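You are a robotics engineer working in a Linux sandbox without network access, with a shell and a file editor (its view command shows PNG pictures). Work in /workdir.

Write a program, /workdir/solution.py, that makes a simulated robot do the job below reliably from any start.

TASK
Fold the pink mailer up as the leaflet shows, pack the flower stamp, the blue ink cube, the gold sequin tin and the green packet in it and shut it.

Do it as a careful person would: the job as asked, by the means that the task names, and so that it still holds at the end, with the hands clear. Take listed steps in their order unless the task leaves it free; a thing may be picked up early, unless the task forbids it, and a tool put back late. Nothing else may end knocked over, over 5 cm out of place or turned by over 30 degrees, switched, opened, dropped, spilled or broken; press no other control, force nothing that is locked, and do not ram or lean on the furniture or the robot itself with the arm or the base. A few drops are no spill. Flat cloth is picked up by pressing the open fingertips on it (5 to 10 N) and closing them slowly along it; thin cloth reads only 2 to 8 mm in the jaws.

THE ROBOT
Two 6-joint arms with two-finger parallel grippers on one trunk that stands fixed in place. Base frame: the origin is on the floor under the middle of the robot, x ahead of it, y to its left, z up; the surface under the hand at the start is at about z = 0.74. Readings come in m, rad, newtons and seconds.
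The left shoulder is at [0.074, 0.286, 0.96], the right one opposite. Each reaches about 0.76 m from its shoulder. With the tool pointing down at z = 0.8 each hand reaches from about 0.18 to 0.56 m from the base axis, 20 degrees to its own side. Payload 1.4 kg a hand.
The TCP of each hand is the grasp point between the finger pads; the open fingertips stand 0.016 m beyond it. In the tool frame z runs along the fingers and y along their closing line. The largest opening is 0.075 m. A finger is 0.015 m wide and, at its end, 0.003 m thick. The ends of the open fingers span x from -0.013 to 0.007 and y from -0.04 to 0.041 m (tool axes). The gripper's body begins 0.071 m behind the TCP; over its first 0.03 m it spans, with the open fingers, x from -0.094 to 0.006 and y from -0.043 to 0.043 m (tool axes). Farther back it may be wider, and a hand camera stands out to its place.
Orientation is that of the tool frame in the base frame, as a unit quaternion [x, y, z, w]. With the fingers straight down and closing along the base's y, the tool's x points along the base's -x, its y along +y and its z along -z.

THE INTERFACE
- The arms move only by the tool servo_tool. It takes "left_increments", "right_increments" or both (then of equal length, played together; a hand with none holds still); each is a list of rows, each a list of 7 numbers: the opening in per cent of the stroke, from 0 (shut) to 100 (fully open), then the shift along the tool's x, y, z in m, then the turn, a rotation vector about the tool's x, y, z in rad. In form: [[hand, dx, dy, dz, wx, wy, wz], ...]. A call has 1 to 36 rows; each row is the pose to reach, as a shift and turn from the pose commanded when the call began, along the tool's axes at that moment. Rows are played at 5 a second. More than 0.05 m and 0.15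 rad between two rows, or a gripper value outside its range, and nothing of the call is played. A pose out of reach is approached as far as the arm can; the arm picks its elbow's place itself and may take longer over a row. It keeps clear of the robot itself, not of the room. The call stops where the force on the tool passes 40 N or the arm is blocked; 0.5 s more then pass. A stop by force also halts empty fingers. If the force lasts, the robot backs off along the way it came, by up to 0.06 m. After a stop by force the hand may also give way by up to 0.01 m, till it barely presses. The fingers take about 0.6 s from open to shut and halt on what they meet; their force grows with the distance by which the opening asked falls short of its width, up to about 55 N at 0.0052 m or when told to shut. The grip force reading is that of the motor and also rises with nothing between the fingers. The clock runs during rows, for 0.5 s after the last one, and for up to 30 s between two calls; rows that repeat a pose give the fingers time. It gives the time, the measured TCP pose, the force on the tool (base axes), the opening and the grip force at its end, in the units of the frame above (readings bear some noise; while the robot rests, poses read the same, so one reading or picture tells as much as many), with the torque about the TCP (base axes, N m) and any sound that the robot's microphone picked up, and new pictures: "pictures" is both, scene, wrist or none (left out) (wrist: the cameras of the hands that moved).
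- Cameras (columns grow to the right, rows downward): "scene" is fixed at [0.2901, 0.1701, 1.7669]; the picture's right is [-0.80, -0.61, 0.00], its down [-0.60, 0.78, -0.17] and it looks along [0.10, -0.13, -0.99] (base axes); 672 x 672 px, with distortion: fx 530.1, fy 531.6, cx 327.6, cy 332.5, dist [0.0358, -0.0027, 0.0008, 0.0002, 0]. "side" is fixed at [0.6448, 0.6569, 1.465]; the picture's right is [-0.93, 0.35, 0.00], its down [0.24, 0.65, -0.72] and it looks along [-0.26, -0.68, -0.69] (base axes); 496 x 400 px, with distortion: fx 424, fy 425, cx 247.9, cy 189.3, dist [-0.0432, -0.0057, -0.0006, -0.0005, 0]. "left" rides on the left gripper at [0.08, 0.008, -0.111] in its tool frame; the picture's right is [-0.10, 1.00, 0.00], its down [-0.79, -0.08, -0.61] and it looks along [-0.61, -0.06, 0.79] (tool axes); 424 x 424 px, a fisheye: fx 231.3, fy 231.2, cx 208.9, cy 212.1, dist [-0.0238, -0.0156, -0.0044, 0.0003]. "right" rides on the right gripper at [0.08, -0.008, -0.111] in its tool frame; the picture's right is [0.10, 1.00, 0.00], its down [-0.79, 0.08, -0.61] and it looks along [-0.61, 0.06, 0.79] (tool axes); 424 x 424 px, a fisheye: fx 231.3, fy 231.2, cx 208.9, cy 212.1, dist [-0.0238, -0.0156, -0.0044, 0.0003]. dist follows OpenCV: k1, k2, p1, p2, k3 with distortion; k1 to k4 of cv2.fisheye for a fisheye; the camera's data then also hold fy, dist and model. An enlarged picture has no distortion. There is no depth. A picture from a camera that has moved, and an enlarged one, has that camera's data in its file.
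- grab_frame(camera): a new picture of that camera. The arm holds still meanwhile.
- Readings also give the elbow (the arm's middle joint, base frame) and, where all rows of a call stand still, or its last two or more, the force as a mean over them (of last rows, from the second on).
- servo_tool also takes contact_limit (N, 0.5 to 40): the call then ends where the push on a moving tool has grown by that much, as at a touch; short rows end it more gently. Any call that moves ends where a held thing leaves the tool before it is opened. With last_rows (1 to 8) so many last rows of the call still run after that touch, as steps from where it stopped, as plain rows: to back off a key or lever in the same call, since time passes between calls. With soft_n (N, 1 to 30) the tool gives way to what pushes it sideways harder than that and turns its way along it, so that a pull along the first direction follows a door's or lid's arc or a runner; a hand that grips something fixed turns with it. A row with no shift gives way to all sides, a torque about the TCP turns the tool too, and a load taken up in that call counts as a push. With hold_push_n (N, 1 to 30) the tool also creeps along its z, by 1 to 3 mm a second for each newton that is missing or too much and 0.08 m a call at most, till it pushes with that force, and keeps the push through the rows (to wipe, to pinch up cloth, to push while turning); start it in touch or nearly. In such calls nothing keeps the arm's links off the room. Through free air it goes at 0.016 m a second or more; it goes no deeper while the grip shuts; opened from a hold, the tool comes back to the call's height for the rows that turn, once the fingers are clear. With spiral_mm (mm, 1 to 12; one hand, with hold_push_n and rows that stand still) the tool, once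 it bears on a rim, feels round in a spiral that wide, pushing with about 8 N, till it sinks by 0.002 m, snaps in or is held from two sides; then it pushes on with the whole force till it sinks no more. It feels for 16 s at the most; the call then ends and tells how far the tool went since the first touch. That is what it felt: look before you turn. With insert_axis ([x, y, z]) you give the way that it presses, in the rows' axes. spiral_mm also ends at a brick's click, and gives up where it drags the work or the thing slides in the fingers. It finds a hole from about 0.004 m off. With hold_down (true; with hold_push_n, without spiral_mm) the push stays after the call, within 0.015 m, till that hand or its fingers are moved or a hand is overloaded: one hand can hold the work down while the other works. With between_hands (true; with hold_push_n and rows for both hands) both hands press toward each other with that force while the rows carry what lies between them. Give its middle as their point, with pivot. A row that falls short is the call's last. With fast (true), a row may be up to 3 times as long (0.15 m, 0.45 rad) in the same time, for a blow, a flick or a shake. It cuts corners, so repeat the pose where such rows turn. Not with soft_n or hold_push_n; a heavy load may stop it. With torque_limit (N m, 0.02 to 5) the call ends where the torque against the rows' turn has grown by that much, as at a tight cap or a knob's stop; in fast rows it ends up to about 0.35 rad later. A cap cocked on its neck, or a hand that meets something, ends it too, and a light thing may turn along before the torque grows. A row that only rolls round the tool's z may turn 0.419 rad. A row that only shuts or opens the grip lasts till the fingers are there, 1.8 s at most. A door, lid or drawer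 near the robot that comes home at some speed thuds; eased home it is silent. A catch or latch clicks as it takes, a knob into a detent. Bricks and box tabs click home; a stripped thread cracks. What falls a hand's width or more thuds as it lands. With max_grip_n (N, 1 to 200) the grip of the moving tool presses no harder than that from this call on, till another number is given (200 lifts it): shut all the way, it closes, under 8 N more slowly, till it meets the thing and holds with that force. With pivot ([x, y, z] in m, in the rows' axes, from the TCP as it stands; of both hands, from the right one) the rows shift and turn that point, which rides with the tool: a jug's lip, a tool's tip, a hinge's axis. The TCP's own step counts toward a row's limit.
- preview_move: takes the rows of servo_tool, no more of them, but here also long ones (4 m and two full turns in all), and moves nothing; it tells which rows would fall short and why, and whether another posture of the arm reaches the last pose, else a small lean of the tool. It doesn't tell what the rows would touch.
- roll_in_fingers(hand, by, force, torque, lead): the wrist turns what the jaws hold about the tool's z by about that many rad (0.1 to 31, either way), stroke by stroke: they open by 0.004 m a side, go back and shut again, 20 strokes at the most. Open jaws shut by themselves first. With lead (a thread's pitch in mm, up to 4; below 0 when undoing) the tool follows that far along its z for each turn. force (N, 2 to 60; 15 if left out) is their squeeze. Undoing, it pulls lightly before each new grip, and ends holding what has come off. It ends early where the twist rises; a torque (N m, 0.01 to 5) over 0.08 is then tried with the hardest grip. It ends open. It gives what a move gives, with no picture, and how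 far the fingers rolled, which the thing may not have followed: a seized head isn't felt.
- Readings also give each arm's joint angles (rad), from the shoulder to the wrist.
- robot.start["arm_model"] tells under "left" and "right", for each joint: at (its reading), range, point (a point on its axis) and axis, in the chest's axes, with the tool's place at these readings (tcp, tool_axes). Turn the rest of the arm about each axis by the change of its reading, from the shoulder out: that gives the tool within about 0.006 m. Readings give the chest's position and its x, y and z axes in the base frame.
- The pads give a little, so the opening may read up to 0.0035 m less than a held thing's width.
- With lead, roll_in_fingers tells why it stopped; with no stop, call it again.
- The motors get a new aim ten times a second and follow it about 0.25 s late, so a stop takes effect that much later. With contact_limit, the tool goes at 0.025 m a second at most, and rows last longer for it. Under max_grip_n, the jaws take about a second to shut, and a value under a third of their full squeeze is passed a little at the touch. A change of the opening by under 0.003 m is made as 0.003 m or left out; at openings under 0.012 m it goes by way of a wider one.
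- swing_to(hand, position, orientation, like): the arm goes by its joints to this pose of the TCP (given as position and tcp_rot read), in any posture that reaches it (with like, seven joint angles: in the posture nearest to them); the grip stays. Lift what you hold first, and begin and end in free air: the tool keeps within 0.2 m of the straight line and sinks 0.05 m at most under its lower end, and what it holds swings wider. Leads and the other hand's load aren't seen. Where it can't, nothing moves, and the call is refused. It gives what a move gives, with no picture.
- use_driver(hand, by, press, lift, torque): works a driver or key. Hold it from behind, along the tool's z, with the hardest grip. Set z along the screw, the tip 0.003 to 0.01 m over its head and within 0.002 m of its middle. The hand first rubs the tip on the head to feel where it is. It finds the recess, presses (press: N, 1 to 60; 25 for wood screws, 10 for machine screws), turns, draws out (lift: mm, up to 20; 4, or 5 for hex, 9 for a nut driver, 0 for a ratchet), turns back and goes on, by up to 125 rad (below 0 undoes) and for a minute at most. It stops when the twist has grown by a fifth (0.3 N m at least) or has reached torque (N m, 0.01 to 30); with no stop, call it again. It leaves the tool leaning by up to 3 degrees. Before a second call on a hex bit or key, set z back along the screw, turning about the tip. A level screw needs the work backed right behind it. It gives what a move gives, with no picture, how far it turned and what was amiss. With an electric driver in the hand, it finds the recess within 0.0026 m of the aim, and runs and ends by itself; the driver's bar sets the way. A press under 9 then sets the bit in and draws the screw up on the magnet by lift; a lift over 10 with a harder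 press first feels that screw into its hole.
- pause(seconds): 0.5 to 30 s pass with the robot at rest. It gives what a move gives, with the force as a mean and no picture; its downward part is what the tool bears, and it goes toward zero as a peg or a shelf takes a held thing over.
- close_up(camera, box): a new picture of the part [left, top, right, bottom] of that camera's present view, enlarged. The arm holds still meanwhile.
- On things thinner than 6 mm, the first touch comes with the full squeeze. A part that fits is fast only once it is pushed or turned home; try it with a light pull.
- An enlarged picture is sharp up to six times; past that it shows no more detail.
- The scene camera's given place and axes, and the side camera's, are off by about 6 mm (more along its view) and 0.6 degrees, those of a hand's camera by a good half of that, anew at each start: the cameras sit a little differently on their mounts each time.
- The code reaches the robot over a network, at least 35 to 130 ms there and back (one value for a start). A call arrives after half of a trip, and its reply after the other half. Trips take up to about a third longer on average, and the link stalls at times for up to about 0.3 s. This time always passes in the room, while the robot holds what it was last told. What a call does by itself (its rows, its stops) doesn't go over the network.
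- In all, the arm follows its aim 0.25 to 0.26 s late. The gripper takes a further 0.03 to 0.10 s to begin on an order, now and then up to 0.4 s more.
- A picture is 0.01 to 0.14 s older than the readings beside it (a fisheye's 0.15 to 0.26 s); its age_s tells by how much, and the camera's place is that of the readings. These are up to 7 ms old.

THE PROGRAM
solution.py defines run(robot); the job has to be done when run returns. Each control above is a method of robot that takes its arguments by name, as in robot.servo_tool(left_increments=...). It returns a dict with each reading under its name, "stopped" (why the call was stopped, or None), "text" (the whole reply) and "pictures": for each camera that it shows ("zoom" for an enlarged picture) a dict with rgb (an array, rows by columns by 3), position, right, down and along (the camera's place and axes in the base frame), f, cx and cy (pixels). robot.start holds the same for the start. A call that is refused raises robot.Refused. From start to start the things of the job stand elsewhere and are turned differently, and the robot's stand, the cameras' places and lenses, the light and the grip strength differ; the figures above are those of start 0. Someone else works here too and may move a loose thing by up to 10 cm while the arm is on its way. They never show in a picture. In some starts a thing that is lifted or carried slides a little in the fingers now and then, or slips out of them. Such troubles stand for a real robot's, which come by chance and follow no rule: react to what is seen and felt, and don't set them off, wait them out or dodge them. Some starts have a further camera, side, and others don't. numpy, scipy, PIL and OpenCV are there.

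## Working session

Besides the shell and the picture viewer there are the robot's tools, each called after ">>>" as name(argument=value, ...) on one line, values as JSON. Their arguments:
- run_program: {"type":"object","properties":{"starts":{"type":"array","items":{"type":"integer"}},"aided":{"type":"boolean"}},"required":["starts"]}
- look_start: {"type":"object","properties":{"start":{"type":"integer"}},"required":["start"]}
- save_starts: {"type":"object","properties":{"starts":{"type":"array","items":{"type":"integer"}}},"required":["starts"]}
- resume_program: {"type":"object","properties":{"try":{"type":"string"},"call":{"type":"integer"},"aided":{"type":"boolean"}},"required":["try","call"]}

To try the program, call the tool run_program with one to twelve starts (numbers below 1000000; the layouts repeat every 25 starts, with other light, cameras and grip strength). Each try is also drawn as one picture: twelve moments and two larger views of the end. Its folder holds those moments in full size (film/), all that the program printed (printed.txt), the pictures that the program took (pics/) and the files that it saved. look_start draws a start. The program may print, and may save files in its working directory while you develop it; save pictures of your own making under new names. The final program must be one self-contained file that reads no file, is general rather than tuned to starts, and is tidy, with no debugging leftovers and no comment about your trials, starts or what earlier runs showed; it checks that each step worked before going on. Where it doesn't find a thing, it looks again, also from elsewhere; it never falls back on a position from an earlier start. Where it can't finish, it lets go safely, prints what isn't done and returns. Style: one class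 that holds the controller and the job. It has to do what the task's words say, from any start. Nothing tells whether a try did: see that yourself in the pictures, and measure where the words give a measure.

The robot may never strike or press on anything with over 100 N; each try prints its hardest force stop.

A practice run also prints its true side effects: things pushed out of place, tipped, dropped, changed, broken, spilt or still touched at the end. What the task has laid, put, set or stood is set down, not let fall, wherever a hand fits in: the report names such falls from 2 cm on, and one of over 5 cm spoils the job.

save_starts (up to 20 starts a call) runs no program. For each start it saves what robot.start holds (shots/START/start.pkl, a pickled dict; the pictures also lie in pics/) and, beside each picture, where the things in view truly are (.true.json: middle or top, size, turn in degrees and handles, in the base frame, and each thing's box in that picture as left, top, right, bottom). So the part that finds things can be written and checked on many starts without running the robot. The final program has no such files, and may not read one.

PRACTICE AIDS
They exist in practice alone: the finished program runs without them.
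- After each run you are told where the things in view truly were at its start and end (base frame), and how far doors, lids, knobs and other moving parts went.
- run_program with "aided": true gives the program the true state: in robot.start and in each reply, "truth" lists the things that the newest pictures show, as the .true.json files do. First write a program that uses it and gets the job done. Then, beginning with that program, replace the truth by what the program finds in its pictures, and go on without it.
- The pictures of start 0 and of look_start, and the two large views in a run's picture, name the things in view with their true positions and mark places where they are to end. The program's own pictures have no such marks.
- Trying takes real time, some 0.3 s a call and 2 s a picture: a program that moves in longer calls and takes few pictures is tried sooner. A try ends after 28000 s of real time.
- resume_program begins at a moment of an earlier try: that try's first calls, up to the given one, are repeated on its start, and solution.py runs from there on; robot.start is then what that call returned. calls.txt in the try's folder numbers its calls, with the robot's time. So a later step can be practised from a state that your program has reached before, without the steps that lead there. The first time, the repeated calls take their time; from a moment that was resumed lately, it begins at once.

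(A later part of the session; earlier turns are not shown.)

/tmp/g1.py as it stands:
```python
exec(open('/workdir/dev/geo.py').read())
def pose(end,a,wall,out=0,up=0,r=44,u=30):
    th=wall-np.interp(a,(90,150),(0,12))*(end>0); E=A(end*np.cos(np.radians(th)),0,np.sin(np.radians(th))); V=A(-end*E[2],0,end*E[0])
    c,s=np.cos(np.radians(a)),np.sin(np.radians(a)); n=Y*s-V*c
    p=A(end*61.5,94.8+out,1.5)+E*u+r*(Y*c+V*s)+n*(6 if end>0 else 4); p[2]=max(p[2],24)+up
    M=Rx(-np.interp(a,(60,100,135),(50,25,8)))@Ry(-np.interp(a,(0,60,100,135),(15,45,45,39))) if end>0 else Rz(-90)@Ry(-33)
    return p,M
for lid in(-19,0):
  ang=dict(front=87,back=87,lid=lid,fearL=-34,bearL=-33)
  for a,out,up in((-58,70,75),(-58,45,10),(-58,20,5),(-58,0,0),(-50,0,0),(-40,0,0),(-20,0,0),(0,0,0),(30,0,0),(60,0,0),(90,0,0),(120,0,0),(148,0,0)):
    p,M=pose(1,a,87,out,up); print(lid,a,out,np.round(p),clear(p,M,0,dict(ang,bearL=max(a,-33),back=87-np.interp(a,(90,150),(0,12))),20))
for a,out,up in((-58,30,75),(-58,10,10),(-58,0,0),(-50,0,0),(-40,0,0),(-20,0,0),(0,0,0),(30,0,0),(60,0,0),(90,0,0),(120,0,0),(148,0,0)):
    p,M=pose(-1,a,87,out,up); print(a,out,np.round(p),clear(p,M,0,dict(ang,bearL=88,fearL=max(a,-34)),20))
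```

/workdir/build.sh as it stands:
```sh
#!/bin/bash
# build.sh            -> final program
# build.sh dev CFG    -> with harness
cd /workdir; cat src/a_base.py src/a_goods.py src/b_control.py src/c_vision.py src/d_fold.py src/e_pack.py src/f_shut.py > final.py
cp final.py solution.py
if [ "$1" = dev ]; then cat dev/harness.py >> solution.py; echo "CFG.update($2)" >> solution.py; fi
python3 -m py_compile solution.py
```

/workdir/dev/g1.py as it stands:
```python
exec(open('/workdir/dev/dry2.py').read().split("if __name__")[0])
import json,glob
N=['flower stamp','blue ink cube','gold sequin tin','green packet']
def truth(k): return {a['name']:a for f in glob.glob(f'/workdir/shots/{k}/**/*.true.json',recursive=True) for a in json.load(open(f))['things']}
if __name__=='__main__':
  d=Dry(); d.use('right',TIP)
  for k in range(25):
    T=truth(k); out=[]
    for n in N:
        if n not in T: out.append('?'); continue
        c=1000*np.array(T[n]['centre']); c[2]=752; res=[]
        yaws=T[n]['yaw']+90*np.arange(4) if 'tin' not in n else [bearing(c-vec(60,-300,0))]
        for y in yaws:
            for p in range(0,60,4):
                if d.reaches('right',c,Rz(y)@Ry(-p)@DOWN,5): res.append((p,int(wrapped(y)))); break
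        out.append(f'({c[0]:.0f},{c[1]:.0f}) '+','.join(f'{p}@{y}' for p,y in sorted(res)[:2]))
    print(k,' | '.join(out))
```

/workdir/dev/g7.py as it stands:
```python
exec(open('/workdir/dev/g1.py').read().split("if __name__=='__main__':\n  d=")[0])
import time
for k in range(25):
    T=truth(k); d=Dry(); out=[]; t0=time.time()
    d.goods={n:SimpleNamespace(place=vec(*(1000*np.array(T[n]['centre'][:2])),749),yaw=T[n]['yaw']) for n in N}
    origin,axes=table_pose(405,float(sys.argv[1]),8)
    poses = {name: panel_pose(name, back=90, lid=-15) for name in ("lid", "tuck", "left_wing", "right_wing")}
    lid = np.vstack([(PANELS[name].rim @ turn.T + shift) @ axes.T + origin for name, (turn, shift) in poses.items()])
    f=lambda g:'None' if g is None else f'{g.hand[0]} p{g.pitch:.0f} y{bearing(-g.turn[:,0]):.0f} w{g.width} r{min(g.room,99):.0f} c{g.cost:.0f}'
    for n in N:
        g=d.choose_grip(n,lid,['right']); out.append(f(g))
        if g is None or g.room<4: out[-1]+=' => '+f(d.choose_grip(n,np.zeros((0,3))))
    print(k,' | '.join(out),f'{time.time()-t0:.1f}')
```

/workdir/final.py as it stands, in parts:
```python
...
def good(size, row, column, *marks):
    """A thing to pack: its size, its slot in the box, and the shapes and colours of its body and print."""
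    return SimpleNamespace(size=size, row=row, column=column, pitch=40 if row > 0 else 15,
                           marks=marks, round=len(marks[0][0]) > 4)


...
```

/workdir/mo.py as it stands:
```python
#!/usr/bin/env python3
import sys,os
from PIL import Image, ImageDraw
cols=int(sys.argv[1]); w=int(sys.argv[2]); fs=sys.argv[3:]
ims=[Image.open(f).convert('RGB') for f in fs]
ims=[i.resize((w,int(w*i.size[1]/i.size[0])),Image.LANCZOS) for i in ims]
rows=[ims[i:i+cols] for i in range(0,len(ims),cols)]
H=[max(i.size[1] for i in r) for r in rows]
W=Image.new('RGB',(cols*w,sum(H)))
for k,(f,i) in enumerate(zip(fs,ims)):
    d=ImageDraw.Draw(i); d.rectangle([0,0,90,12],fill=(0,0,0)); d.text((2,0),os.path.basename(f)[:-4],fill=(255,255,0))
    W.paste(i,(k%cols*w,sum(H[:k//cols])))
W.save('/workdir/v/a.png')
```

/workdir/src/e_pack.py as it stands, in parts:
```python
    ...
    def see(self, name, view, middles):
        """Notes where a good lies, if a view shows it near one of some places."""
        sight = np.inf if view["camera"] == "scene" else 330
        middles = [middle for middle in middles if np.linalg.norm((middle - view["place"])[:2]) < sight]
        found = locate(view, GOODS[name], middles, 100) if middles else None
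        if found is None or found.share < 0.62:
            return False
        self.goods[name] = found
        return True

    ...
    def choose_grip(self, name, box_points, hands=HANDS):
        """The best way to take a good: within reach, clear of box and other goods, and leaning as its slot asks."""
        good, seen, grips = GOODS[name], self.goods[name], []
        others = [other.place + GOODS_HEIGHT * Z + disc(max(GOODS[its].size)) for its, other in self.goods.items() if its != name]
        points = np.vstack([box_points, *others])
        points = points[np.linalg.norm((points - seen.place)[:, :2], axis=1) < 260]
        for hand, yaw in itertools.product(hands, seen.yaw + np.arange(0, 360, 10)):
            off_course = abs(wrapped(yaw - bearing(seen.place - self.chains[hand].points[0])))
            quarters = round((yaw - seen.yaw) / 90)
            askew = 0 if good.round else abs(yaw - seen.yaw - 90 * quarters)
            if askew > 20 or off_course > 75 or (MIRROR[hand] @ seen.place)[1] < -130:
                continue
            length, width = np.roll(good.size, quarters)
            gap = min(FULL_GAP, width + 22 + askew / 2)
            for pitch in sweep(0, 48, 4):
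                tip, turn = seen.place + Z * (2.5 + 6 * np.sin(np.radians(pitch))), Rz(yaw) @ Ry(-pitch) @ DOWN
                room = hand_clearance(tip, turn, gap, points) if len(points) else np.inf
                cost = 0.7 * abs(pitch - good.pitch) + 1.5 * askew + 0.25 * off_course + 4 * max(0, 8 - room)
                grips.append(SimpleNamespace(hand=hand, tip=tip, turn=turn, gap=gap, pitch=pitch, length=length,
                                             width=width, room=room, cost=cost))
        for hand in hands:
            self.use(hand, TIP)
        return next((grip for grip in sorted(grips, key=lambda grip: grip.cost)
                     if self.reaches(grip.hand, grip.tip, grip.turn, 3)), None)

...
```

>>> resume_program(try="089_start21", call=252, aided=false)

```text
start 21: the program ran to its end; ended at 427 s after 288 calls; force stops 0; side effects: none; picture: runs/092_start21/film.png
truly, at the start (base frame, m): pink mailer middle [0.281, 0.224, 0.741], turned -58.0 degrees; flower stamp middle [0.259, -0.343, 0.757], turned -11.0 degrees; pink mailer inside top [0.284, 0.226, 0.743], turned -58.0 degrees; blue ink cube middle [0.28, -0.273, 0.757], turned -25.0 degrees; gold sequin tin middle [0.302, -0.202, 0.757], turned -17.0 degrees; green packet middle [0.323, -0.132, 0.757], turned -13.0 degrees; pink mailer right front ear middle [0.269, 0.071, 0.741], turned to -0.0 degrees (shut 90.0, open 0.0); pink mailer right outer wall middle [0.351, 0.114, 0.741], turned to 0.0 degrees (shut 90.0, open 0.0); pink mailer right wall top middle [0.37, 0.085, 0.741], turned to 0.0 degrees (shut 90.0, open 0.0); swap goods board middle [0.291, -0.238, 0.744], turned -17.0 degrees; pink mailer right inner wall middle [0.388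, 0.056, 0.741], turned to 0.0 degrees (shut 90.0, open 0.0); pink mailer front wall middle [0.203, 0.174, 0.741], turned to 0.0 degrees (shut 90.0, open 0.0); pink mailer right back ear middle [0.424, 0.17, 0.741], turned to 0.0 degrees (shut 90.0, open 0.0); pink mailer back wall middle [0.36, 0.274, 0.741], turned to -0.0 degrees (shut 90.0, open 0.0); pink mailer left front ear middle [0.138, 0.278, 0.741], turned to -0.0 degrees (shut 90.0, open 0.0); pink mailer left outer wall middle [0.211, 0.334, 0.741], turned to 0.0 degrees (shut 90.0, open 0.0)
truly, at the end (base frame, m): pink mailer middle [0.411, 0.066, 0.741], turned -82.0 degrees; flower stamp middle [0.259, -0.343, 0.757], turned -11.0 degrees; pink mailer inside top [0.415, 0.067, 0.743], turned -82.0 degrees; blue ink cube middle [0.28, -0.273, 0.757], turned -25.0 degrees; gold sequin tin middle [0.302, -0.202, 0.757], turned -17.0 degrees; green packet middle [0.323, -0.132, 0.757], turned -13.0 degrees; pink mailer left lid wing middle [0.482, 0.188, 0.86], turned to 1.1 degrees (shut 90.0, open 0.0); pink mailer left wall top middle [0.397, 0.161, 0.804], turned to 92.9 degrees (shut 90.0, open 0.0); pink mailer right wall top middle [0.425, -0.028, 0.804], turned to 90.7 degrees (shut 90.0, open 0.0); pink mailer right lid wing middle [0.515, -0.03, 0.859], turned to -1.4 degrees (shut 90.0, open 0.0); pink mailer left outer wall middle [0.397, 0.164, 0.773], turned to 89.6 degrees (shut 90.0, open 0.0); pink mailer left inner wall middle [0.398, 0.157, 0.773], turned to 86.5 degrees (shut 90.0, open 0.0); pink mailer right outer wall middle [0.425, -0.031, 0.773], turned to 89.6 degrees (shut 90.0, open 0.0); pink mailer right inner wall middle [0.424, -0.024, 0.773], turned to 88.7 degrees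 (shut 90.0, open 0.0); swap goods board middle [0.291, -0.238, 0.744], turned -17.0 degrees; pink mailer lid middle [0.498, 0.079, 0.859], turned to -24.2 degrees (shut 90.0, open 0.0)
truly, parts that move: pink mailer right front ear turns from 90 (shut) to 0 (open) degrees: -0 at the start, -0 to -0 on the way, -0 at the end; pink mailer right outer wall turns from 90 (shut) to 0 (open) degrees: 0 at the start, 0 to 89.6 on the way, 89.6 at the end; pink mailer right wall top turns from 90 (shut) to 0 (open) degrees: 0 at the start, 0 to 90.7 on the way, 90.7 at the end; pink mailer right inner wall turns from 90 (shut) to 0 (open) degrees: 0 at the start, 0 to 88.7 on the way, 88.7 at the end; pink mailer front wall turns from 90 (shut) to 0 (open) degrees: 0 at the start, 0 to 0 on the way, 0 at the end; pink mailer right back ear turns from 90 (shut) to 0 (open) degrees: 0 at the start, 0 to 0 on the way, 0 at the end; pink mailer back wall turns from 90 (shut) to 0 (open) degrees: -0 at the start, -0 to -0 on the way, -0 at the end; pink mailer left front ear turns from 90 (shut) to 0 (open) degrees: -0 at the start, -0 to -0 on the way, -0 at the end
230 -340 -60 0 {'stopped': None, 'text': 'every row is in reach', 'every row is in reach': ''}
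230 -340 -60 8 {'stopped': None, 'text': 'every row is in reach', 'every row is in reach': ''}
230 -340 -60 40 {'stopped': None, 'text': "right hand would fall short: row 1, 2 (row 1: the arm would meet the robot's body; short by 0.035 m and 0.332 rad; no clear posture reaches the last pose from here; it does with the tool turned by [-0.192, 0.349, -0.332] rad about the base axes)", 'right hand would fall short': "row 1, 2 (row 1: the arm would meet the robot's body; short by 0.035 m and 0.332 rad; no clear posture reaches the last pose from here; it does with the tool turned by [-0.192, 0.349, -0.332] rad about the base axes)"}
230 -340 -10 40 {'stopped': None, 'text': "right hand would fall short: row 1, 2 (row 1: the arm would meet the robot's body; short by 0.054 m and 0.349 rad; no clear posture reaches the last pose from here)", 'right hand would fall short': "row 1, 2 (row 1: the arm would meet the robot's body; short by 0.054 m and 0.349 rad; no clear posture reaches the last pose from here)"}
230 -340 .r .r x- x- x- x- |.r x- x- x- x- x- |.r .r x- x- x- x- |.r .r xr xr x- x- 
250 -340 .r .r .r xr x- x- |.r .r x- x- x- x- |.r .r x- x- x- x- |.r .r .r .r .r .r 
270 -340 .r .r .r .r .r .r |.r .r xr x- x- x- |.r .r xr x- x- x- |.r .r .r .r .r .r 
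300 -340 .r .r .r .r .r .r |.r .r .r xr x- x- |.r .r .r .r xr x- |.r .r .r .r .r .r 
230 -230 .r .r x- x- x- x- |.r .- x- x- x- x- |.r .r x- x- x- x- |.r .r xr xr x- x- 
250 -230 .r .r .r xr x- x- |.r .r x- x- x- x- |.r .r x- x- x- x- |.r .r .r .r .r .r 
270 -230 .r .r .r .r .r .r |.r .r xr x- x- x- |.r .r xr x- x- x- |.r .r .r .r .r .r 
300 -230 .r .r .r .r .r .r |.r .r .r xr x- x- |.r .r .r .r xr x- |.r .r .r .r .r .r 
230 -130 .r .r x- x- x- x- |.r .- x- x- x- x- |.r .r x- x- x- x- |.r .r xr xr x- x- 
250 -130 .r .r .r xr x- x- |.r .r x- x- x- x- |.r .r x- x- x- x- |.r .r .r .r .r .r 
270 -130 .r .r .r .r .r x- |.r .r xr x- x- x- |.r .r xr x- x- x- |.r .r .r .r .r .r 
300 -130 .r .r .r .r .r .- |.r .r .r xr x- x- |.r .r .r .r xr x- |.r .r .r .r .r .r
```

```bash
cd /workdir; python3 - <<'EOF'
s=open('src/e_pack.py').read()
s=s.replace("""                cost = 0.7 * abs(pitch - good.pitch) + 1.5 * askew + 0.25 * off_course + 4 * max(0, 8 - room)
""","""                cramped = max(0, 8 - room) + max(0, 232 - (tip - 190 * turn[:, 2])[0])
                cost = 0.7 * abs(pitch - good.pitch) + 1.5 * askew + 0.25 * off_course + 4 * cramped
""")
open('src/e_pack.py','w').write(s)
EOF
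./build.sh; python3 dev/g7.py 60 | sed -n '1,2p;14p;22p;24p'; ./build.sh dev "resume=('089_start21',9),index=10,retry=False,trace=[14,15,16]"
```

```text
0 r p40 y41 w36 r18 c11 | r p40 y27 w36 r11 c5 | r p16 y-5 w46 r10 c7 | r p16 y39 w36 r13 c2 0.1
1 r p40 y-22 w50 r8 c4 | r p40 y-36 w36 r10 c9 | r p16 y2 w46 r26 c2 | r p16 y66 w36 r13 c13 0.1
13 r p40 y4 w50 r8 c1 | r p40 y-10 w36 r9 c5 | r p16 y18 w46 r30 c1 | r p4 y2 w54 r18 c12 0.1
21 r p8 y-11 w36 r16 c23 | r p36 y65 w36 r26 c17 | r p16 y33 w46 r11 c3 | r p16 y77 w54 r38 c12 0.1
23 r p40 y14 w50 r9 c1 | r p40 y-0 w36 r8 c2 | r p16 y8 w46 r32 c1 | r p12 y12 w54 r26 c2 0.1
```

>>> resume_program(try="089_start21", call=252, aided=true)

```text
start 21: the program ran to its end; ended at 458 s after 29 calls; force stops 0; side effects: none; picture: runs/093_start21/film.png
truly, at the start (base frame, m): pink mailer middle [0.281, 0.224, 0.741], turned -58.0 degrees; flower stamp middle [0.259, -0.343, 0.757], turned -11.0 degrees; pink mailer inside top [0.284, 0.226, 0.743], turned -58.0 degrees; blue ink cube middle [0.28, -0.273, 0.757], turned -25.0 degrees; gold sequin tin middle [0.302, -0.202, 0.757], turned -17.0 degrees; green packet middle [0.323, -0.132, 0.757], turned -13.0 degrees; pink mailer right front ear middle [0.269, 0.071, 0.741], turned to -0.0 degrees (shut 90.0, open 0.0); pink mailer right outer wall middle [0.351, 0.114, 0.741], turned to 0.0 degrees (shut 90.0, open 0.0); pink mailer right wall top middle [0.37, 0.085, 0.741], turned to 0.0 degrees (shut 90.0, open 0.0); swap goods board middle [0.291, -0.238, 0.744], turned -17.0 degrees; pink mailer right inner wall middle [0.388, 0.056, 0.741], turned to 0.0 degrees (shut 90.0, open 0.0); pink mailer front wall middle [0.203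, 0.174, 0.741], turned to 0.0 degrees (shut 90.0, open 0.0); pink mailer right back ear middle [0.424, 0.17, 0.741], turned to 0.0 degrees (shut 90.0, open 0.0); pink mailer back wall middle [0.36, 0.274, 0.741], turned to -0.0 degrees (shut 90.0, open 0.0); pink mailer left front ear middle [0.138, 0.278, 0.741], turned to -0.0 degrees (shut 90.0, open 0.0); pink mailer left outer wall middle [0.211, 0.334, 0.741], turned to 0.0 degrees (shut 90.0, open 0.0)
truly, at the end (base frame, m): pink mailer middle [0.412, 0.067, 0.741], turned -82.0 degrees; flower stamp middle [0.441, 0.107, 0.751], turned 8.0 degrees; pink mailer inside top [0.416, 0.067, 0.743], turned -82.0 degrees; blue ink cube middle [0.4, -0.182, 0.748], turned -74.0 degrees; gold sequin tin middle [0.302, -0.202, 0.757], turned -17.0 degrees; green packet middle [0.323, -0.132, 0.757], turned -13.0 degrees; pink mailer left lid wing middle [0.483, 0.189, 0.86], turned to 1.1 degrees (shut 90.0, open 0.0); pink mailer left wall top middle [0.398, 0.161, 0.804], turned to 92.9 degrees (shut 90.0, open 0.0); pink mailer right outer wall middle [0.426, -0.031, 0.773], turned to 89.6 degrees (shut 90.0, open 0.0); pink mailer right wall top middle [0.425, -0.027, 0.804], turned to 90.7 degrees (shut 90.0, open 0.0); swap goods board middle [0.291, -0.238, 0.744], turned -17.0 degrees; pink mailer right inner wall middle [0.425, -0.024, 0.773], turned to 88.7 degrees (shut 90.0, open 0.0); pink mailer left outer wall middle [0.398, 0.164, 0.773], turned to 89.6 degrees (shut 90.0, open 0.0); pink mailer left inner wall middle [0.399, 0.157, 0.773], turned to 86.5 degrees (shut 90.0, open 0.0); pink mailer right lid wing middle [0.515, -0.03, 0.86], turned to -1.4 degrees (shut 90.0, open 0.0); pink mailer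 lid middle [0.499, 0.079, 0.859], turned to -24.2 degrees (shut 90.0, open 0.0)
truly, parts that move: pink mailer right front ear turns from 90 (shut) to 0 (open) degrees: -0 at the start, -0 to -0 on the way, -0 at the end; pink mailer right outer wall turns from 90 (shut) to 0 (open) degrees: 0 at the start, 0 to 89.6 on the way, 89.6 at the end; pink mailer right wall top turns from 90 (shut) to 0 (open) degrees: 0 at the start, 0 to 90.7 on the way, 90.7 at the end; pink mailer right inner wall turns from 90 (shut) to 0 (open) degrees: 0 at the start, 0 to 88.7 on the way, 88.7 at the end; pink mailer front wall turns from 90 (shut) to 0 (open) degrees: 0 at the start, 0 to 90.2 on the way, 90.2 at the end; pink mailer right back ear turns from 90 (shut) to 0 (open) degrees: 0 at the start, 0 to 0 on the way, 0 at the end; pink mailer back wall turns from 90 (shut) to 0 (open) degrees: -0 at the start, -0 to 89.3 on the way, 89.3 at the end; pink mailer left front ear turns from 90 (shut) to 0 (open) degrees: -0 at the start, -0 to -0 on the way, -0 at the end
== 10 packing the flower stamp @252 t=411.2 real=0
  look17 #262 share=0.91 box=[403.3  63.5   8.1] d=[-7.7 -2.5  0.1] tilt=0.0 RT=84/91
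== 11 packing the blue ink cube @273 t=443.7 real=58
Trouble with packing the blue ink cube: the right hand does not hold the good.
```

```bash
cd /workdir; cat runs/093_start21/log.txt | cut -c1-200 | grep -v '^ *[~^]\|^  File\|^    [a-z]'
```

```text
== 10 packing the flower stamp @252 t=411.2 real=0
   see flower stamp #253 scene 0.79 [ 250. -343.  749.] 170 d=[-9.  0.] dyaw=1 foot=0.749 tilt=0 age=0 1.2s
#254 t=416.3 pick r tip=[-208.3 -380.9   73.1] err=[ 1.3 -0.4  1.2] rot=0.2 F=[-0.1 -0.6 -0.3] gap=58.9 q=[-13  -1 141  33  89  -2]
   see flower stamp #255 right 0.65 [ 249. -344.  749.] 160 d=[-10.  -1.] dyaw=-9 foot=0.749 tilt=0 age=0 0.3s
#256 t=418.6 pick r tip=[-211.  -380.6   12.2] err=[-0.2  0.8  0.3] rot=0.3 F=[0.4 1.1 0.9] gap=58.9 q=[-14  10 148  15  90   6]
#257 t=422.0 pick r tip=[-211.3 -381.3   11.6] err=[-0.6  0.1 -0.3] rot=0.2 F=[ 0.5 -0.2  0.9] gap=35.5 q=[-15  10 148  15  90   6]
#258 t=423.0 pick r tip=[-210.5 -380.6   41.4] err=[ 0.3  0.8 -0.6] rot=0.3 F=[ 0.4  0.4 -1.3] gap=35.5 q=[-14   4 145  24  90   7]
#259 t=425.8 put_in r tip=[ -26.3 -228.4   43.9] err=[-1.3  1.6 -1.1] rot=0.4 F=[-0.8  0.1  0. ] gap=35.5 q=[ 25  16 140 -18 100  14]
  look17 #262 share=0.91 box=[403.3  63.5   8.1] d=[-7.7 -2.5  0.1] tilt=0.0 RT=84/91
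     all front=93 back=89 lid=-23/-24 LFE=86 LBE=89 LO=88/90 LT=88/93 LI=90/86 LW=3/1 RFE=89 RBE=84 RO=90/90 RT=84/91 RI=91/89 3.0s
#263 t=430.0 put_in r tip=[20.2 32.5 92.8] err=[ 1.2 -1.5 -1.1] rot=0.3 F=[-1.4 -1.9 -0. ] gap=35.5 q=[ 54  43  80  24 117  41]
#264 t=431.6 put_in r tip=[20.3 34.2 33.2] err=[1.3 0.2 1.3] rot=0.2 F=[ 0.4  1.6 -0.7] gap=35.5 q=[ 55  49  84  14 117  41]
#265 t=432.9 set_down r tip=[29.2 34.9 19.9] err=[0.2 1.  2. ] rot=0.2 F=[-1.4 -0.3  2.2] gap=35.5 q=[ 54  52  82  12 117  40]
#266 t=433.9 set_down r tip=[31.4 34.3 16.8] err=[2.4 0.3 5.8] rot=0.8 F=[-2.  -0.4  4.8] gap=35.5 q=[ 54  52  82  12 117  40]
#267 t=434.9 set_down r tip=[34.6 35.6 14.1] err=[5.6 1.6 8.2] rot=1.6 F=[-0.8 -0.1  6.3] gap=35.5 q=[ 54  53  82  10 118  39]
#268 t=435.8 set_down r tip=[35.3 36.  11.2] err=[6.3 2.1 8.3] rot=1.8 F=[-1.2 -0.7  5.7] gap=35.5 q=[ 54  53  82   9 118  39]
#269 t=437.5 set_down r tip=[33.7 34.5  7.4] err=[4.7 0.5 4.5] rot=1.4 F=[0.5 0.  1. ] gap=44.5 q=[ 54  54  83   9 118  39]
#270 t=439.1 rise r tip=[29.6 32.3 99.6] err=[ 0.6 -1.7 -0.4] rot=0.2 F=[ 2.3  1.6 -0.6] gap=44.5 q=[ 54  44  77  25 117  39]
#271 t=440.8 put_in r tip=[-24.4 -98.9 113.3] err=[ 0.6  1.1 -1.7] rot=0.4 F=[1.3 0.6 0.7] gap=44.5 q=[ 45  17 117  10 112  32]
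#272 t=443.7 rest l tip=[  1.4 199.8 128.6] err=[ 0.7 -0.4 -1.4] rot=0.3 F=[ 0.6  0.3 -0.6] gap=74.9 q=[ -3  16 110  55  59 -89]
#272 t=443.7 rest r tip=[ -21.1 -200.1  131.2] err=[-0.4 -0.9  1.2] rot=0.4 F=[-2.7 -0.5 -0.4] gap=72.5 q=[ 17  22 100  48  60 -74]
   see flower stamp #273 scene 0.85 [432.2 104.3 743. ] 10 d=[-8.8 -2.7] dyaw=2 foot=0.743 tilt=0 age=0 0.3s
== 11 packing the blue ink cube @273 t=443.7 real=58
   see blue ink cube #274 scene 0.92 [ 271. -274.  749.] 65 d=[-9. -1.] dyaw=0 foot=0.749 tilt=0 age=0 1.2s
#275 t=447.6 pick r tip=[-179.8 -313.5   76. ] err=[-1.5  2.1  1.6] rot=0.4 F=[-0.1  0.6 -0.2] gap=57.7 q=[ -4 -11 150  28  63 -66]
   see blue ink cube #276 right 0.87 [ 271. -276.  749.] 65 d=[-9. -3.] dyaw=0 foot=0.749 tilt=0 age=0 0.3s
#277 t=449.9 pick r tip=[-178.4 -317.6   15.4] err=[0.2 0.  1.1] rot=0.2 F=[ 0.8 -0.4  0.2] gap=57.7 q=[ -5   3 157   7  63 -67]
#278 t=453.1 pick r tip=[-178.9 -317.5   14.6] err=[-0.3  0.1  0.3] rot=0.2 F=[ 0.5 -0.5  0.2] gap=35.5 q=[ -5   4 157   6  63 -67]
#279 t=454.1 pick r tip=[-180.7 -317.    43.5] err=[-2.1  0.6 -0.8] rot=0.4 F=[ 1.   0.2 -0.3] gap=35.5 q=[ -5  -4 154  17  63 -67]
   STOP 280 stopped in row 11 (right hand): the held thing left the tool; the commanded pose is now the measured one
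#281 t=457.9 put_in r tip=[ -24.7 -230.1   44.8] err=[ 0.3 -0.1 -0.2] rot=0.1 F=[-1.4 -0.5  0.9] gap=7.0 q=[ 24  16 140 -19 100  14]
Traceback (most recent call last):
RuntimeError: the right hand does not hold the good
```

View /workdir/runs/093_start21/film.png

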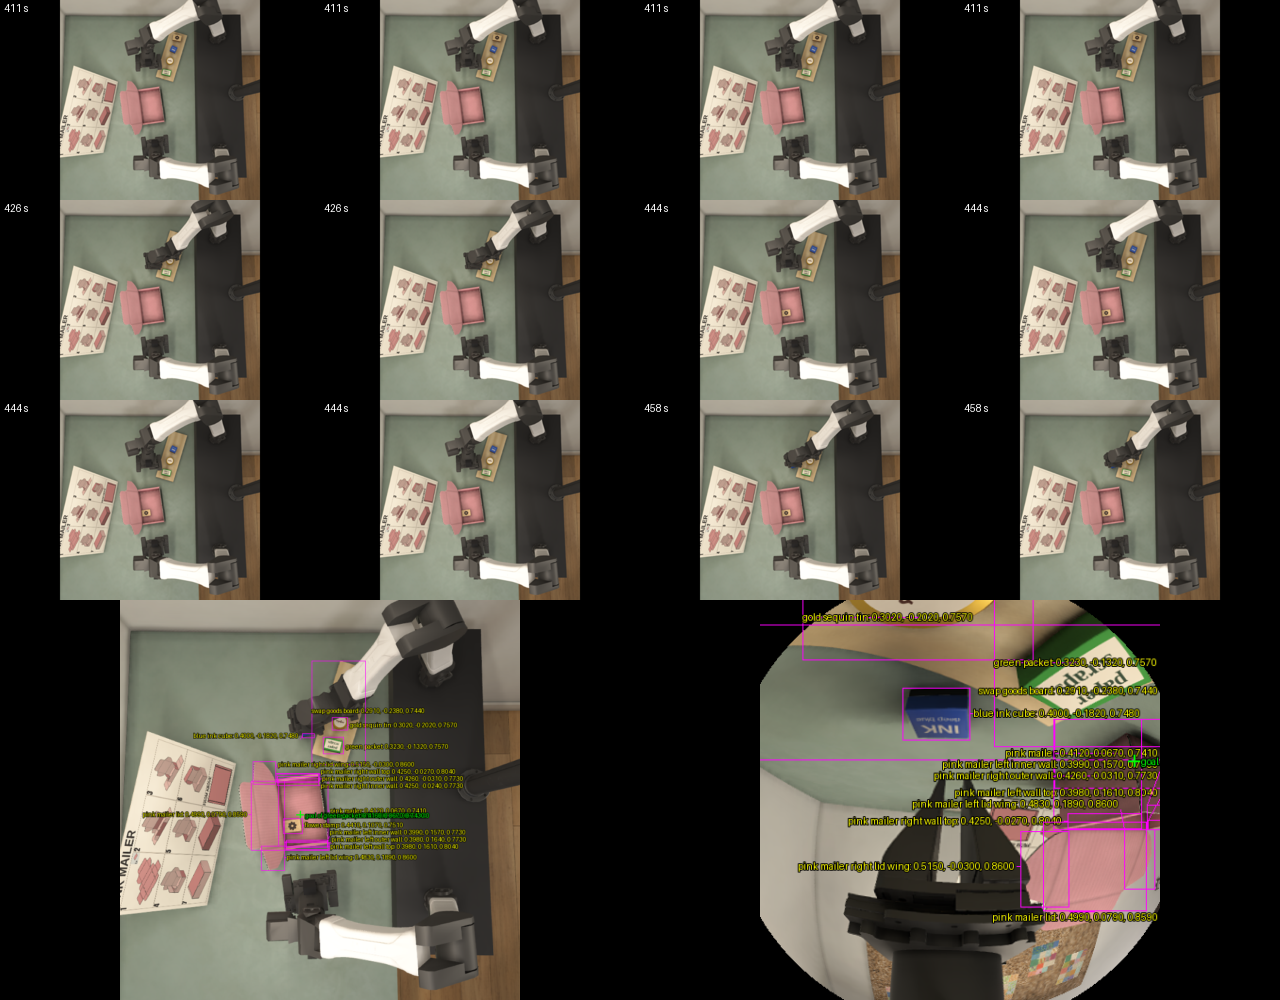

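```bash
cd /workdir; python3 - <<'EOF'
s=open('src/e_pack.py').read()
s=s.replace("""        if found is None or found.share < 0.62:
            return False
""","""        if found is None or found.share < (0.5 if np.linalg.norm(found.place - middles[0]) < 15 else 0.62):
            return False
""")
open('src/e_pack.py','w').write(s)
EOF
./build.sh dev "resume=('089_start21',9),index=10,retry=True,trace=[14,15,16]"; ls runs/093_start21/pics | head -20; python3 mo.py 2 424 runs/093_start21/pics/*right.png
```

```text
293_right.json
293_right.png
294_scene.json
294_scene.png
296_right.json
296_right.png
301_scene.json
301_scene.png
302_left.json
302_left.png
303_right.json
303_right.png
314_scene.json
314_scene.png
315_scene.json
315_scene.png
317_right.json
317_right.png
```

>>> resume_program(try="089_start21", call=252, aided=true)

```text
start 21: the program ran to its end; ended at 585 s after 129 calls; force stops 0; side effects: none; picture: runs/094_start21/film.png
truly, at the start (base frame, m): pink mailer middle [0.281, 0.224, 0.741], turned -58.0 degrees; flower stamp middle [0.259, -0.343, 0.757], turned -11.0 degrees; pink mailer inside top [0.284, 0.226, 0.743], turned -58.0 degrees; blue ink cube middle [0.28, -0.273, 0.757], turned -25.0 degrees; gold sequin tin middle [0.302, -0.202, 0.757], turned -17.0 degrees; green packet middle [0.323, -0.132, 0.757], turned -13.0 degrees; pink mailer right front ear middle [0.269, 0.071, 0.741], turned to -0.0 degrees (shut 90.0, open 0.0); pink mailer right outer wall middle [0.351, 0.114, 0.741], turned to 0.0 degrees (shut 90.0, open 0.0); pink mailer right wall top middle [0.37, 0.085, 0.741], turned to 0.0 degrees (shut 90.0, open 0.0); swap goods board middle [0.291, -0.238, 0.744], turned -17.0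 degrees; pink mailer right inner wall middle [0.388, 0.056, 0.741], turned to 0.0 degrees (shut 90.0, open 0.0); pink mailer front wall middle [0.203, 0.174, 0.741], turned to 0.0 degrees (shut 90.0, open 0.0); pink mailer right back ear middle [0.424, 0.17, 0.741], turned to 0.0 degrees (shut 90.0, open 0.0); pink mailer back wall middle [0.36, 0.274, 0.741], turned to -0.0 degrees (shut 90.0, open 0.0); pink mailer left front ear middle [0.138, 0.278, 0.741], turned to -0.0 degrees (shut 90.0, open 0.0); pink mailer left outer wall middle [0.211, 0.334, 0.741], turned to 0.0 degrees (shut 90.0, open 0.0)
truly, at the end (base frame, m): pink mailer middle [0.416, 0.067, 0.741], turned -81.0 degrees; flower stamp middle [0.445, 0.106, 0.751], turned 9.0 degrees; pink mailer inside top [0.42, 0.067, 0.743], turned -81.0 degrees; blue ink cube middle [0.459, 0.04, 0.751], turned -79.0 degrees; gold sequin tin middle [0.387, 0.096, 0.751], turned -33.0 degrees; green packet middle [0.394, 0.028, 0.751], turned -81.0 degrees; pink mailer left lid wing middle [0.485, 0.19, 0.86], turned to 1.0 degrees (shut 90.0, open 0.0); pink mailer left wall top middle [0.401, 0.161, 0.804], turned to 92.8 degrees (shut 90.0, open 0.0); pink mailer right wall top middle [0.431, -0.027, 0.804], turned to 91.1 degrees (shut 90.0, open 0.0); pink mailer right lid wing middle [0.52, -0.028, 0.86], turned to -1.3 degrees (shut 90.0, open 0.0); pink mailer left outer wall middle [0.401, 0.164, 0.773], turned to 89.6 degrees (shut 90.0, open 0.0); pink mailer right outer wall middle [0.431, -0.03, 0.773], turned to 89.6 degrees (shut 90.0, open 0.0); pink mailer left inner wall middle [0.402, 0.157, 0.773], turned to 86.5 degrees (shut 90.0, open 0.0); pink mailer right inner wall middle [0.43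, -0.023, 0.773], turned to 88.3 degrees (shut 90.0, open 0.0); swap goods board middle [0.291, -0.238, 0.744], turned -17.0 degrees; pink mailer lid middle [0.502, 0.081, 0.859], turned to -24.0 degrees (shut 90.0, open 0.0)
truly, parts that move: pink mailer right front ear turns from 90 (shut) to 0 (open) degrees: -0 at the start, -0 to -0 on the way, -0 at the end; pink mailer right outer wall turns from 90 (shut) to 0 (open) degrees: 0 at the start, 0 to 90 on the way, 89.6 at the end; pink mailer right wall top turns from 90 (shut) to 0 (open) degrees: 0 at the start, 0 to 92.2 on the way, 91.1 at the end; pink mailer right inner wall turns from 90 (shut) to 0 (open) degrees: 0 at the start, 0 to 88.7 on the way, 88.3 at the end; pink mailer front wall turns from 90 (shut) to 0 (open) degrees: 0 at the start, 0 to 90.2 on the way, 90.2 at the end; pink mailer right back ear turns from 90 (shut) to 0 (open) degrees: 0 at the start, 0 to 0 on the way, 0 at the end; pink mailer back wall turns from 90 (shut) to 0 (open) degrees: -0 at the start, -0 to 89.4 on the way, 89.4 at the end; pink mailer left front ear turns from 90 (shut) to 0 (open) degrees: -0 at the start, -0 to -0 on the way, -0 at the end
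== 10 packing the flower stamp @252 t=411.2 real=0
  look17 #262 share=0.91 box=[403.2  63.5   8.1] d=[-7.8 -2.5  0.1] tilt=0.0 RT=84/91
== 11 packing the blue ink cube @273 t=443.4 real=56
  look18 #283 share=0.90 box=[404.1  64.5   7.9] d=[-7.9 -2.5 -0.1] tilt=0.0 LT=88/93 RT=83/91
== 12 packing the gold sequin tin @294 t=473.8 real=106
  look19 #304 share=0.92 box=[406.6  65.9   8. ] d=[-8.4 -3.1  0. ] tilt=0.0 LT=87/93 RT=81/91
== 13 packing the green packet @315 t=504.5 real=153
  look20 #325 share=0.92 box=[406.6  66.2   7.9] d=[-8.4 -2.8 -0.1] tilt=0.0 LT=86/93 RT=80/91
== 14 the right wing @336 t=534.8 real=200
Trouble with the right wing: a place is out of the left hand's reach.
  look21 #352 share=0.91 box=[406.8  65.9   8.3] d=[-8.2 -2.1  0.3] tilt=0.0 LT=86/93 RT=78/91
Trouble with the right wing: a place is out of the left hand's reach.
  look22 #368 share=0.91 box=[406.9  65.6   8.6] d=[-9.1 -2.4 -0.4] tilt=0.0 LT=85/93 RT=76/91
Trouble with the right wing: a place is out of the left hand's reach.
GAVE UP
```

```bash
cd /workdir; cat runs/094_start21/log.txt | cut -c1-190 | grep -v '^ *[~^]\|^  File\|^    [a-z]' | sed -n '22,200p' | grep -v 'rest\|rise\|  all' | head -80
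```

```text
   see flower stamp #273 scene 0.85 [432.1 103.2 743. ] 10 d=[-9.9 -2.8] dyaw=2 foot=0.743 tilt=0 age=0 0.3s
== 11 packing the blue ink cube @273 t=443.4 real=56
   see blue ink cube #274 scene 0.92 [ 271. -274.  749.] 65 d=[-9. -1.] dyaw=0 foot=0.749 tilt=0 age=0 1.2s
#275 t=447.3 pick r tip=[-179.4 -313.8   76.3] err=[-1.1  1.8  2. ] rot=0.5 F=[ 1.1 -1.4 -0.3] gap=58.1 q=[ -5 -11 150  28  63 -66]
   see blue ink cube #276 right 0.86 [ 271. -275.  749.] 65 d=[-9. -2.] dyaw=0 foot=0.749 tilt=0 age=0 0.3s
#277 t=449.6 pick r tip=[-177.5 -316.6   15. ] err=[ 0.9 -0.1  0.7] rot=0.2 F=[0.  0.2 0.7] gap=58.1 q=[ -5   4 157   6  63 -67]
#278 t=453.0 pick r tip=[-178.5 -316.4   15. ] err=[-0.1  0.1  0.7] rot=0.2 F=[-0.   0.6  1.7] gap=35.5 q=[ -5   3 157   6  63 -67]
#279 t=454.0 pick r tip=[-179.  -316.2   44.2] err=[-0.6  0.4 -0.1] rot=0.2 F=[ 0.7  1.  -0.2] gap=35.5 q=[ -5  -5 154  17  63 -67]
#280 t=456.8 put_in r tip=[ -24.5 -229.5   45.2] err=[0.5 0.5 0.2] rot=0.5 F=[-1.2 -0.5 -0.5] gap=35.5 q=[ 25  16 140 -19 100  13]
  look18 #283 share=0.90 box=[404.1  64.5   7.9] d=[-7.9 -2.5 -0.1] tilt=0.0 LT=88/93 RT=83/91
#284 t=460.6 put_in r tip=[ 25.7 -33.4  97.5] err=[-0.3  0.6  1.1] rot=0.3 F=[-0.8 -1.5  0.3] gap=35.5 q=[ 48  34  95  15 114  34]
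#285 t=462.2 put_in r tip=[ 25.4 -34.5  36.2] err=[-0.6 -0.5  1.9] rot=0.2 F=[ 0.2 -0.  -0.1] gap=35.5 q=[ 48  41 100   4 114  34]
#286 t=463.6 set_down r tip=[ 35.4 -33.9  20.9] err=[-0.6  0.1  0.6] rot=0.2 F=[-1.2  0.5 -0.1] gap=35.5 q=[ 47  44  98   2 113  34]
#287 t=464.5 set_down r tip=[ 35.9 -33.6  13.7] err=[-0.   0.5  0.3] rot=0.2 F=[-1.  -0.7  2.5] gap=35.5 q=[ 47  45  98   1 113  34]
#288 t=465.5 set_down r tip=[ 38.5 -32.5  12.9] err=[2.5 1.5 4.6] rot=0.7 F=[-1.2 -0.6  6.7] gap=35.5 q=[ 47  45  98   0 114  34]
#289 t=466.5 set_down r tip=[ 39.2 -32.7  11. ] err=[3.2 1.3 5.6] rot=0.9 F=[-3.6 -1.6  8.3] gap=35.5 q=[ 47  46  98   0 114  33]
#290 t=468.0 set_down r tip=[ 38.1 -32.5   7.4] err=[2.1 1.5 2.1] rot=0.4 F=[-0.4  0.3  3.9] gap=44.5 q=[ 47  46  98   0 113  33]
#292 t=471.0 put_in r tip=[-24.4 -99.4 115.1] err=[0.6 0.6 0.1] rot=0.4 F=[ 1.2  1.5 -1.4] gap=44.5 q=[ 45  17 116  10 112  32]
   see blue ink cube #294 scene 0.50 [447.4  38.8 743. ] 10 d=[-9.6 -2.2] dyaw=0 foot=0.743 tilt=0 age=0 0.3s
== 12 packing the gold sequin tin @294 t=473.8 real=106
   see gold sequin tin #295 scene 0.86 [ 292. -203.  749.] 0 d=[-10.  -1.] dyaw=17 foot=0.749 tilt=0 age=0 1.1s
#296 t=478.4 pick r tip=[-147.8 -249.5   72. ] err=[ 0.1 -0.  -1.1] rot=0.3 F=[0.2 0.2 0. ] gap=69.0 q=[ 23   0 140  21  90   4]
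   see gold sequin tin #297 right 0.76 [ 294. -204.  749.] 5 d=[-8. -2.] dyaw=22 foot=0.749 tilt=0 age=0 0.3s
#298 t=480.8 pick r tip=[-145.6 -252.1   13.2] err=[ 0.6 -1.4  0.1] rot=0.2 F=[ 0.2  0.8 -0.3] gap=69.0 q=[ 22  12 146   3  89  -1]
#299 t=484.2 pick r tip=[-145.8 -251.2   13.2] err=[ 0.3 -0.5  0. ] rot=0.1 F=[-0.1 -0.2  0.4] gap=44.1 q=[ 23  12 146   3  89  -1]
#300 t=485.1 pick r tip=[-146.7 -251.5   40.8] err=[-0.6 -0.7 -2.4] rot=0.3 F=[-0.2 -0.2 -0.8] gap=44.1 q=[ 23   6 144  12  89  -1]
#301 t=486.9 put_in r tip=[ -25.6 -228.3   44.1] err=[-0.6  1.7 -0.9] rot=0.6 F=[-1.2 -0.9 -0.1] gap=44.1 q=[ 21  28 111  23  92  13]
  look19 #304 share=0.92 box=[406.6  65.9   8. ] d=[-8.4 -3.1  0. ] tilt=0.0 LT=87/93 RT=81/91
#305 t=490.9 put_in r tip=[-14.1  35.1  95.7] err=[0.9 1.1 0.5] rot=0.2 F=[-2.7 -2.1 -0.9] gap=44.1 q=[51 58 45 62 99 43]
#306 t=492.5 put_in r tip=[-16.3  34.6  34.5] err=[-1.3  0.6  1.4] rot=0.3 F=[ 0.2  0.5 -0.1] gap=44.1 q=[51 61 55 50 99 43]
#307 t=493.9 set_down r tip=[-25.2  34.2  18.2] err=[-0.1  0.3 -1. ] rot=0.4 F=[-0.3 -1.4 -1. ] gap=44.1 q=[52 60 60 46 99 44]
#308 t=494.9 set_down r tip=[-24.7  34.7  13. ] err=[0.3 0.7 0.8] rot=0.2 F=[ 2.3  1.2 -0.5] gap=44.1 q=[52 60 60 45 99 44]
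#309 t=495.8 set_down r tip=[-25.1  34.2   8. ] err=[-0.1  0.2  0.9] rot=0.3 F=[-0.3 -0.1  0.9] gap=44.1 q=[52 61 61 45 99 44]
#310 t=496.8 set_down r tip=[-24.3  33.6   7.6] err=[ 0.8 -0.4  3.4] rot=0.2 F=[-1.6 -1.8  3.2] gap=44.1 q=[52 61 61 45 99 44]
#311 t=498.3 set_down r tip=[-24.8  33.5   6.8] err=[ 0.2 -0.5  2.7] rot=0.4 F=[-1.  -0.3  1. ] gap=55.4 q=[52 61 61 44 99 44]
#313 t=501.7 put_in r tip=[ -24.9 -102.   114. ] err=[ 0.1 -2.  -1. ] rot=0.4 F=[ 1.2  1.4 -1. ] gap=55.4 q=[38 33 86 45 97 31]
   see gold sequin tin #315 scene 0.58 [377.1  96.1 743. ] 0 d=[-9.9 -2.9] dyaw=34 foot=0.743 tilt=0 age=0 0.3s
== 13 packing the green packet @315 t=504.5 real=153
   see green packet #316 scene 0.87 [ 313. -134.  749.] 165 d=[-10.  -2.] dyaw=-2 foot=0.749 tilt=0 age=0 1.2s
#317 t=508.2 pick r tip=[-121.1 -186.1   70.1] err=[-0.4 -1.3 -3.1] rot=0.2 F=[0.3 0.8 0. ] gap=73.3 q=[ 32  12 127  26  78 -41]
   see green packet #318 right 0.85 [ 314. -136.  749.] 165 d=[-9. -4.] dyaw=-2 foot=0.749 tilt=0 age=0 0.3s
#319 t=510.6 pick r tip=[-119.7 -187.1   12.2] err=[ 0.3 -0.2 -0.9] rot=0.2 F=[ 0.7  0.2 -0. ] gap=73.3 q=[ 32  21 132  12  78 -41]
#320 t=513.8 pick r tip=[-119.7 -187.1   11.5] err=[ 0.3 -0.1 -1.7] rot=0.2 F=[ 0.2  0.5 -0.4] gap=53.4 q=[ 32  21 132  12  78 -41]
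#321 t=514.7 pick r tip=[-118.8 -186.6   42. ] err=[ 1.2  0.4 -1.2] rot=0.1 F=[ 1.8  0.9 -0.2] gap=53.4 q=[ 32  16 129  19  78 -41]
#322 t=517.7 put_in r tip=[ -25.  -200.2   44.4] err=[-0.  -0.2 -0.6] rot=0.5 F=[-1.4 -0.2  0.2] gap=53.4 q=[ 25  30 108  25  93  17]
  look20 #325 share=0.92 box=[406.6  66.2   7.9] d=[-8.4 -2.8 -0.1] tilt=0.0 LT=86/93 RT=80/91
#326 t=521.0 put_in r tip=[-20.7 -33.8  96.3] err=[-0.7  0.2  1.1] rot=0.3 F=[-1.7 -1.  -0.7] gap=53.0 q=[45 43 72 49 98 37]
#327 t=522.5 put_in r tip=[-20.7 -34.5  33.9] err=[-0.7 -0.5  0.7] rot=0.3 F=[-0.7  0.7  1.2] gap=53.0 q=[45 48 79 38 98 37]
#328 t=523.9 set_down r tip=[-31.7 -35.1  17.6] err=[-1.6 -1.1 -1.5] rot=0.5 F=[ 0.8  0.1 -0.7] gap=53.0 q=[46 48 83 34 98 38]
#329 t=524.9 set_down r tip=[-31.6 -33.9  12. ] err=[-1.5  0.2 -0.2] rot=0.3 F=[-0.6 -0.7 -0.1] gap=53.0 q=[46 48 83 33 98 38]
#330 t=525.9 set_down r tip=[-31.3 -35.3   9.4] err=[-1.3 -1.3  2.2] rot=0.4 F=[-0.6  0.2  7.3] gap=53.0 q=[46 49 83 33 98 38]
#331 t=526.9 set_down r tip=[-30.2 -35.6   9.2] err=[-0.2 -1.6  5.1] rot=0.3 F=[-2.5 -1.7  7.8] gap=53.0 q=[46 49 83 33 98 38]
#332 t=528.4 set_down r tip=[-29.8 -34.8   5.7] err=[ 0.2 -0.8  1.5] rot=0.1 F=[-0.6 -0.3  0.6] gap=63.2 q=[46 49 84 32 98 38]
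#334 t=531.2 put_in r tip=[ -25.2 -100.6  114.5] err=[-0.2 -0.6 -0.5] rot=0.2 F=[1.1 0.8 0.2] gap=63.2 q=[39 32 86 45 97 31]
   see green packet #336 scene 0.90 [382.6  27.4 743. ] 100 d=[-9.4 -2.6] dyaw=2 foot=0.743 tilt=0 age=0 0.4s
== 14 the right wing @336 t=534.8 real=200
#337 t=536.6 stand_on_side r tip=[  -3.2 -126.8  110.5] err=[ 1.8 -1.8  0.5] rot=0.4 F=[-1.2  0.2  0.2] gap=60.1 q=[ 18  30 102  31  35 -72]
      true lid=-24 LBE=90 LO=90 LT=93 LI=86 RO=90 RT=91 RI=89 [415.  69.   8.   0.]
#338 t=537.9 bear_on r tip=[ -6.6 -94.9  74.1] err=[-1.6 -0.4  0.1] rot=0.3 F=[ 0.7 -0.1  0.8] gap=60.1 q=[ 22  34 106  17  36 -65]
      true front=90 back=89 lid=-24 LO=90 LT=93 RO=90 RT=91 RI=89 [415.  69.   8.   0.]
#339 t=539.2 bear_on r tip=[ -9.6 -94.2  63.6] err=[-4.6  0.3 -2.4] rot=0.6 F=[ 0.6 -0.1  6. ] gap=60.1 q=[ 23  35 106  16  36 -65]
      true front=90 back=89 lid=-24 LO=90 LT=93 RO=90 RT=91 RI=89 [415.  69.   8.   0.]
#340 t=540.2 bear_on r tip=[-13.3 -95.   61.3] err=[-8.3 -0.5 -4.7] rot=1.3 F=[ 0.6  0.3 12.1] gap=60.1 q=[ 22  36 106  16  36 -65]
      true front=90 back=89 lid=-24 LO=90 LT=93 RO=90 RT=91 RI=89 [415.  69.   8.   0.]
#341 t=541.0 bear_on r tip=[-15.  -95.1  61.1] err=[-10.   -0.6  -4.9] rot=1.4 F=[ 0.3  0.5 14.5] gap=60.1 q=[ 22  35 107  16  35 -65]
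      true front=90 back=89 lid=-24 LO=90 LT=93 RO=90 RT=91 RI=89 [415.  69.   8.   0.]
#341 t=541.0 hold_lid l tip=[  0.4 199.9 129.5] err=[ 0.2 -0.4 -0.5] rot=0.3 F=[ 0.   0.3 -1. ] gap=74.9 q=[ -4  16 109  56  59 -89]
      true front=90 back=89 lid=-24 LO=90 LT=93 RO=90 RT=91 RI=89 [415.  69.   8.   0.]
line 643, in together
RuntimeError: a place is out of the left hand's reach

#342 t=542.4 release l tip=[  0.4 199.9 129.5] err=[ 0.2 -0.4 -0.5] rot=0.3 F=[ 0.4 -0.4 -0.5] gap=74.9 q=[ -4  16 109  56  59 -89]
      true front=90 back=89 lid=-24 LO=90 LT=93 RO=90 RT=91 RI=89 [415.  69.   8.   0.]
#343 t=543.6 withdraw l tip=[ -0.1 225.  171.9] err=[-1.6 -0.2 -1.4] rot=0.5 F=[ 0.3  0.4 -1.1] gap=74.9 q=[ -8  14 101  68  59 -94]
      true front=90 back=89 lid=-24 LT=93 LI=86 RO=90 RT=91 RI=89 [415.  69.   8.   0.]
      true front=90 back=89 lid=-24 LT=93 LI=86 RO=90 RT=91 RI=89 [415.  69.   8.   0.]
      true front=90 back=89 lid=-24 LO=90 LT=93 RO=90 RT=91 RI=89 [415.  69.   8.   0.]
#346 t=547.8 release r tip=[ -6.3 -92.9  66.5] err=[-1.3  1.6  0.5] rot=0.7 F=[-0.3  0.5  0.6] gap=65.9 q=[ 22  35 105  16  36 -64]
      true front=90 back=89 lid=-24 LO=90 LT=93 RO=90 RT=91 RI=89 [415.  68.   8.   0.]
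#347 t=549.0 withdraw r tip=[  -5.  -136.7   92.4] err=[ 0.  -1.2 -2.3] rot=0.3 F=[2.5 0.2 0.3] gap=65.9 q=[ 16  32 103  29  35 -74]
```

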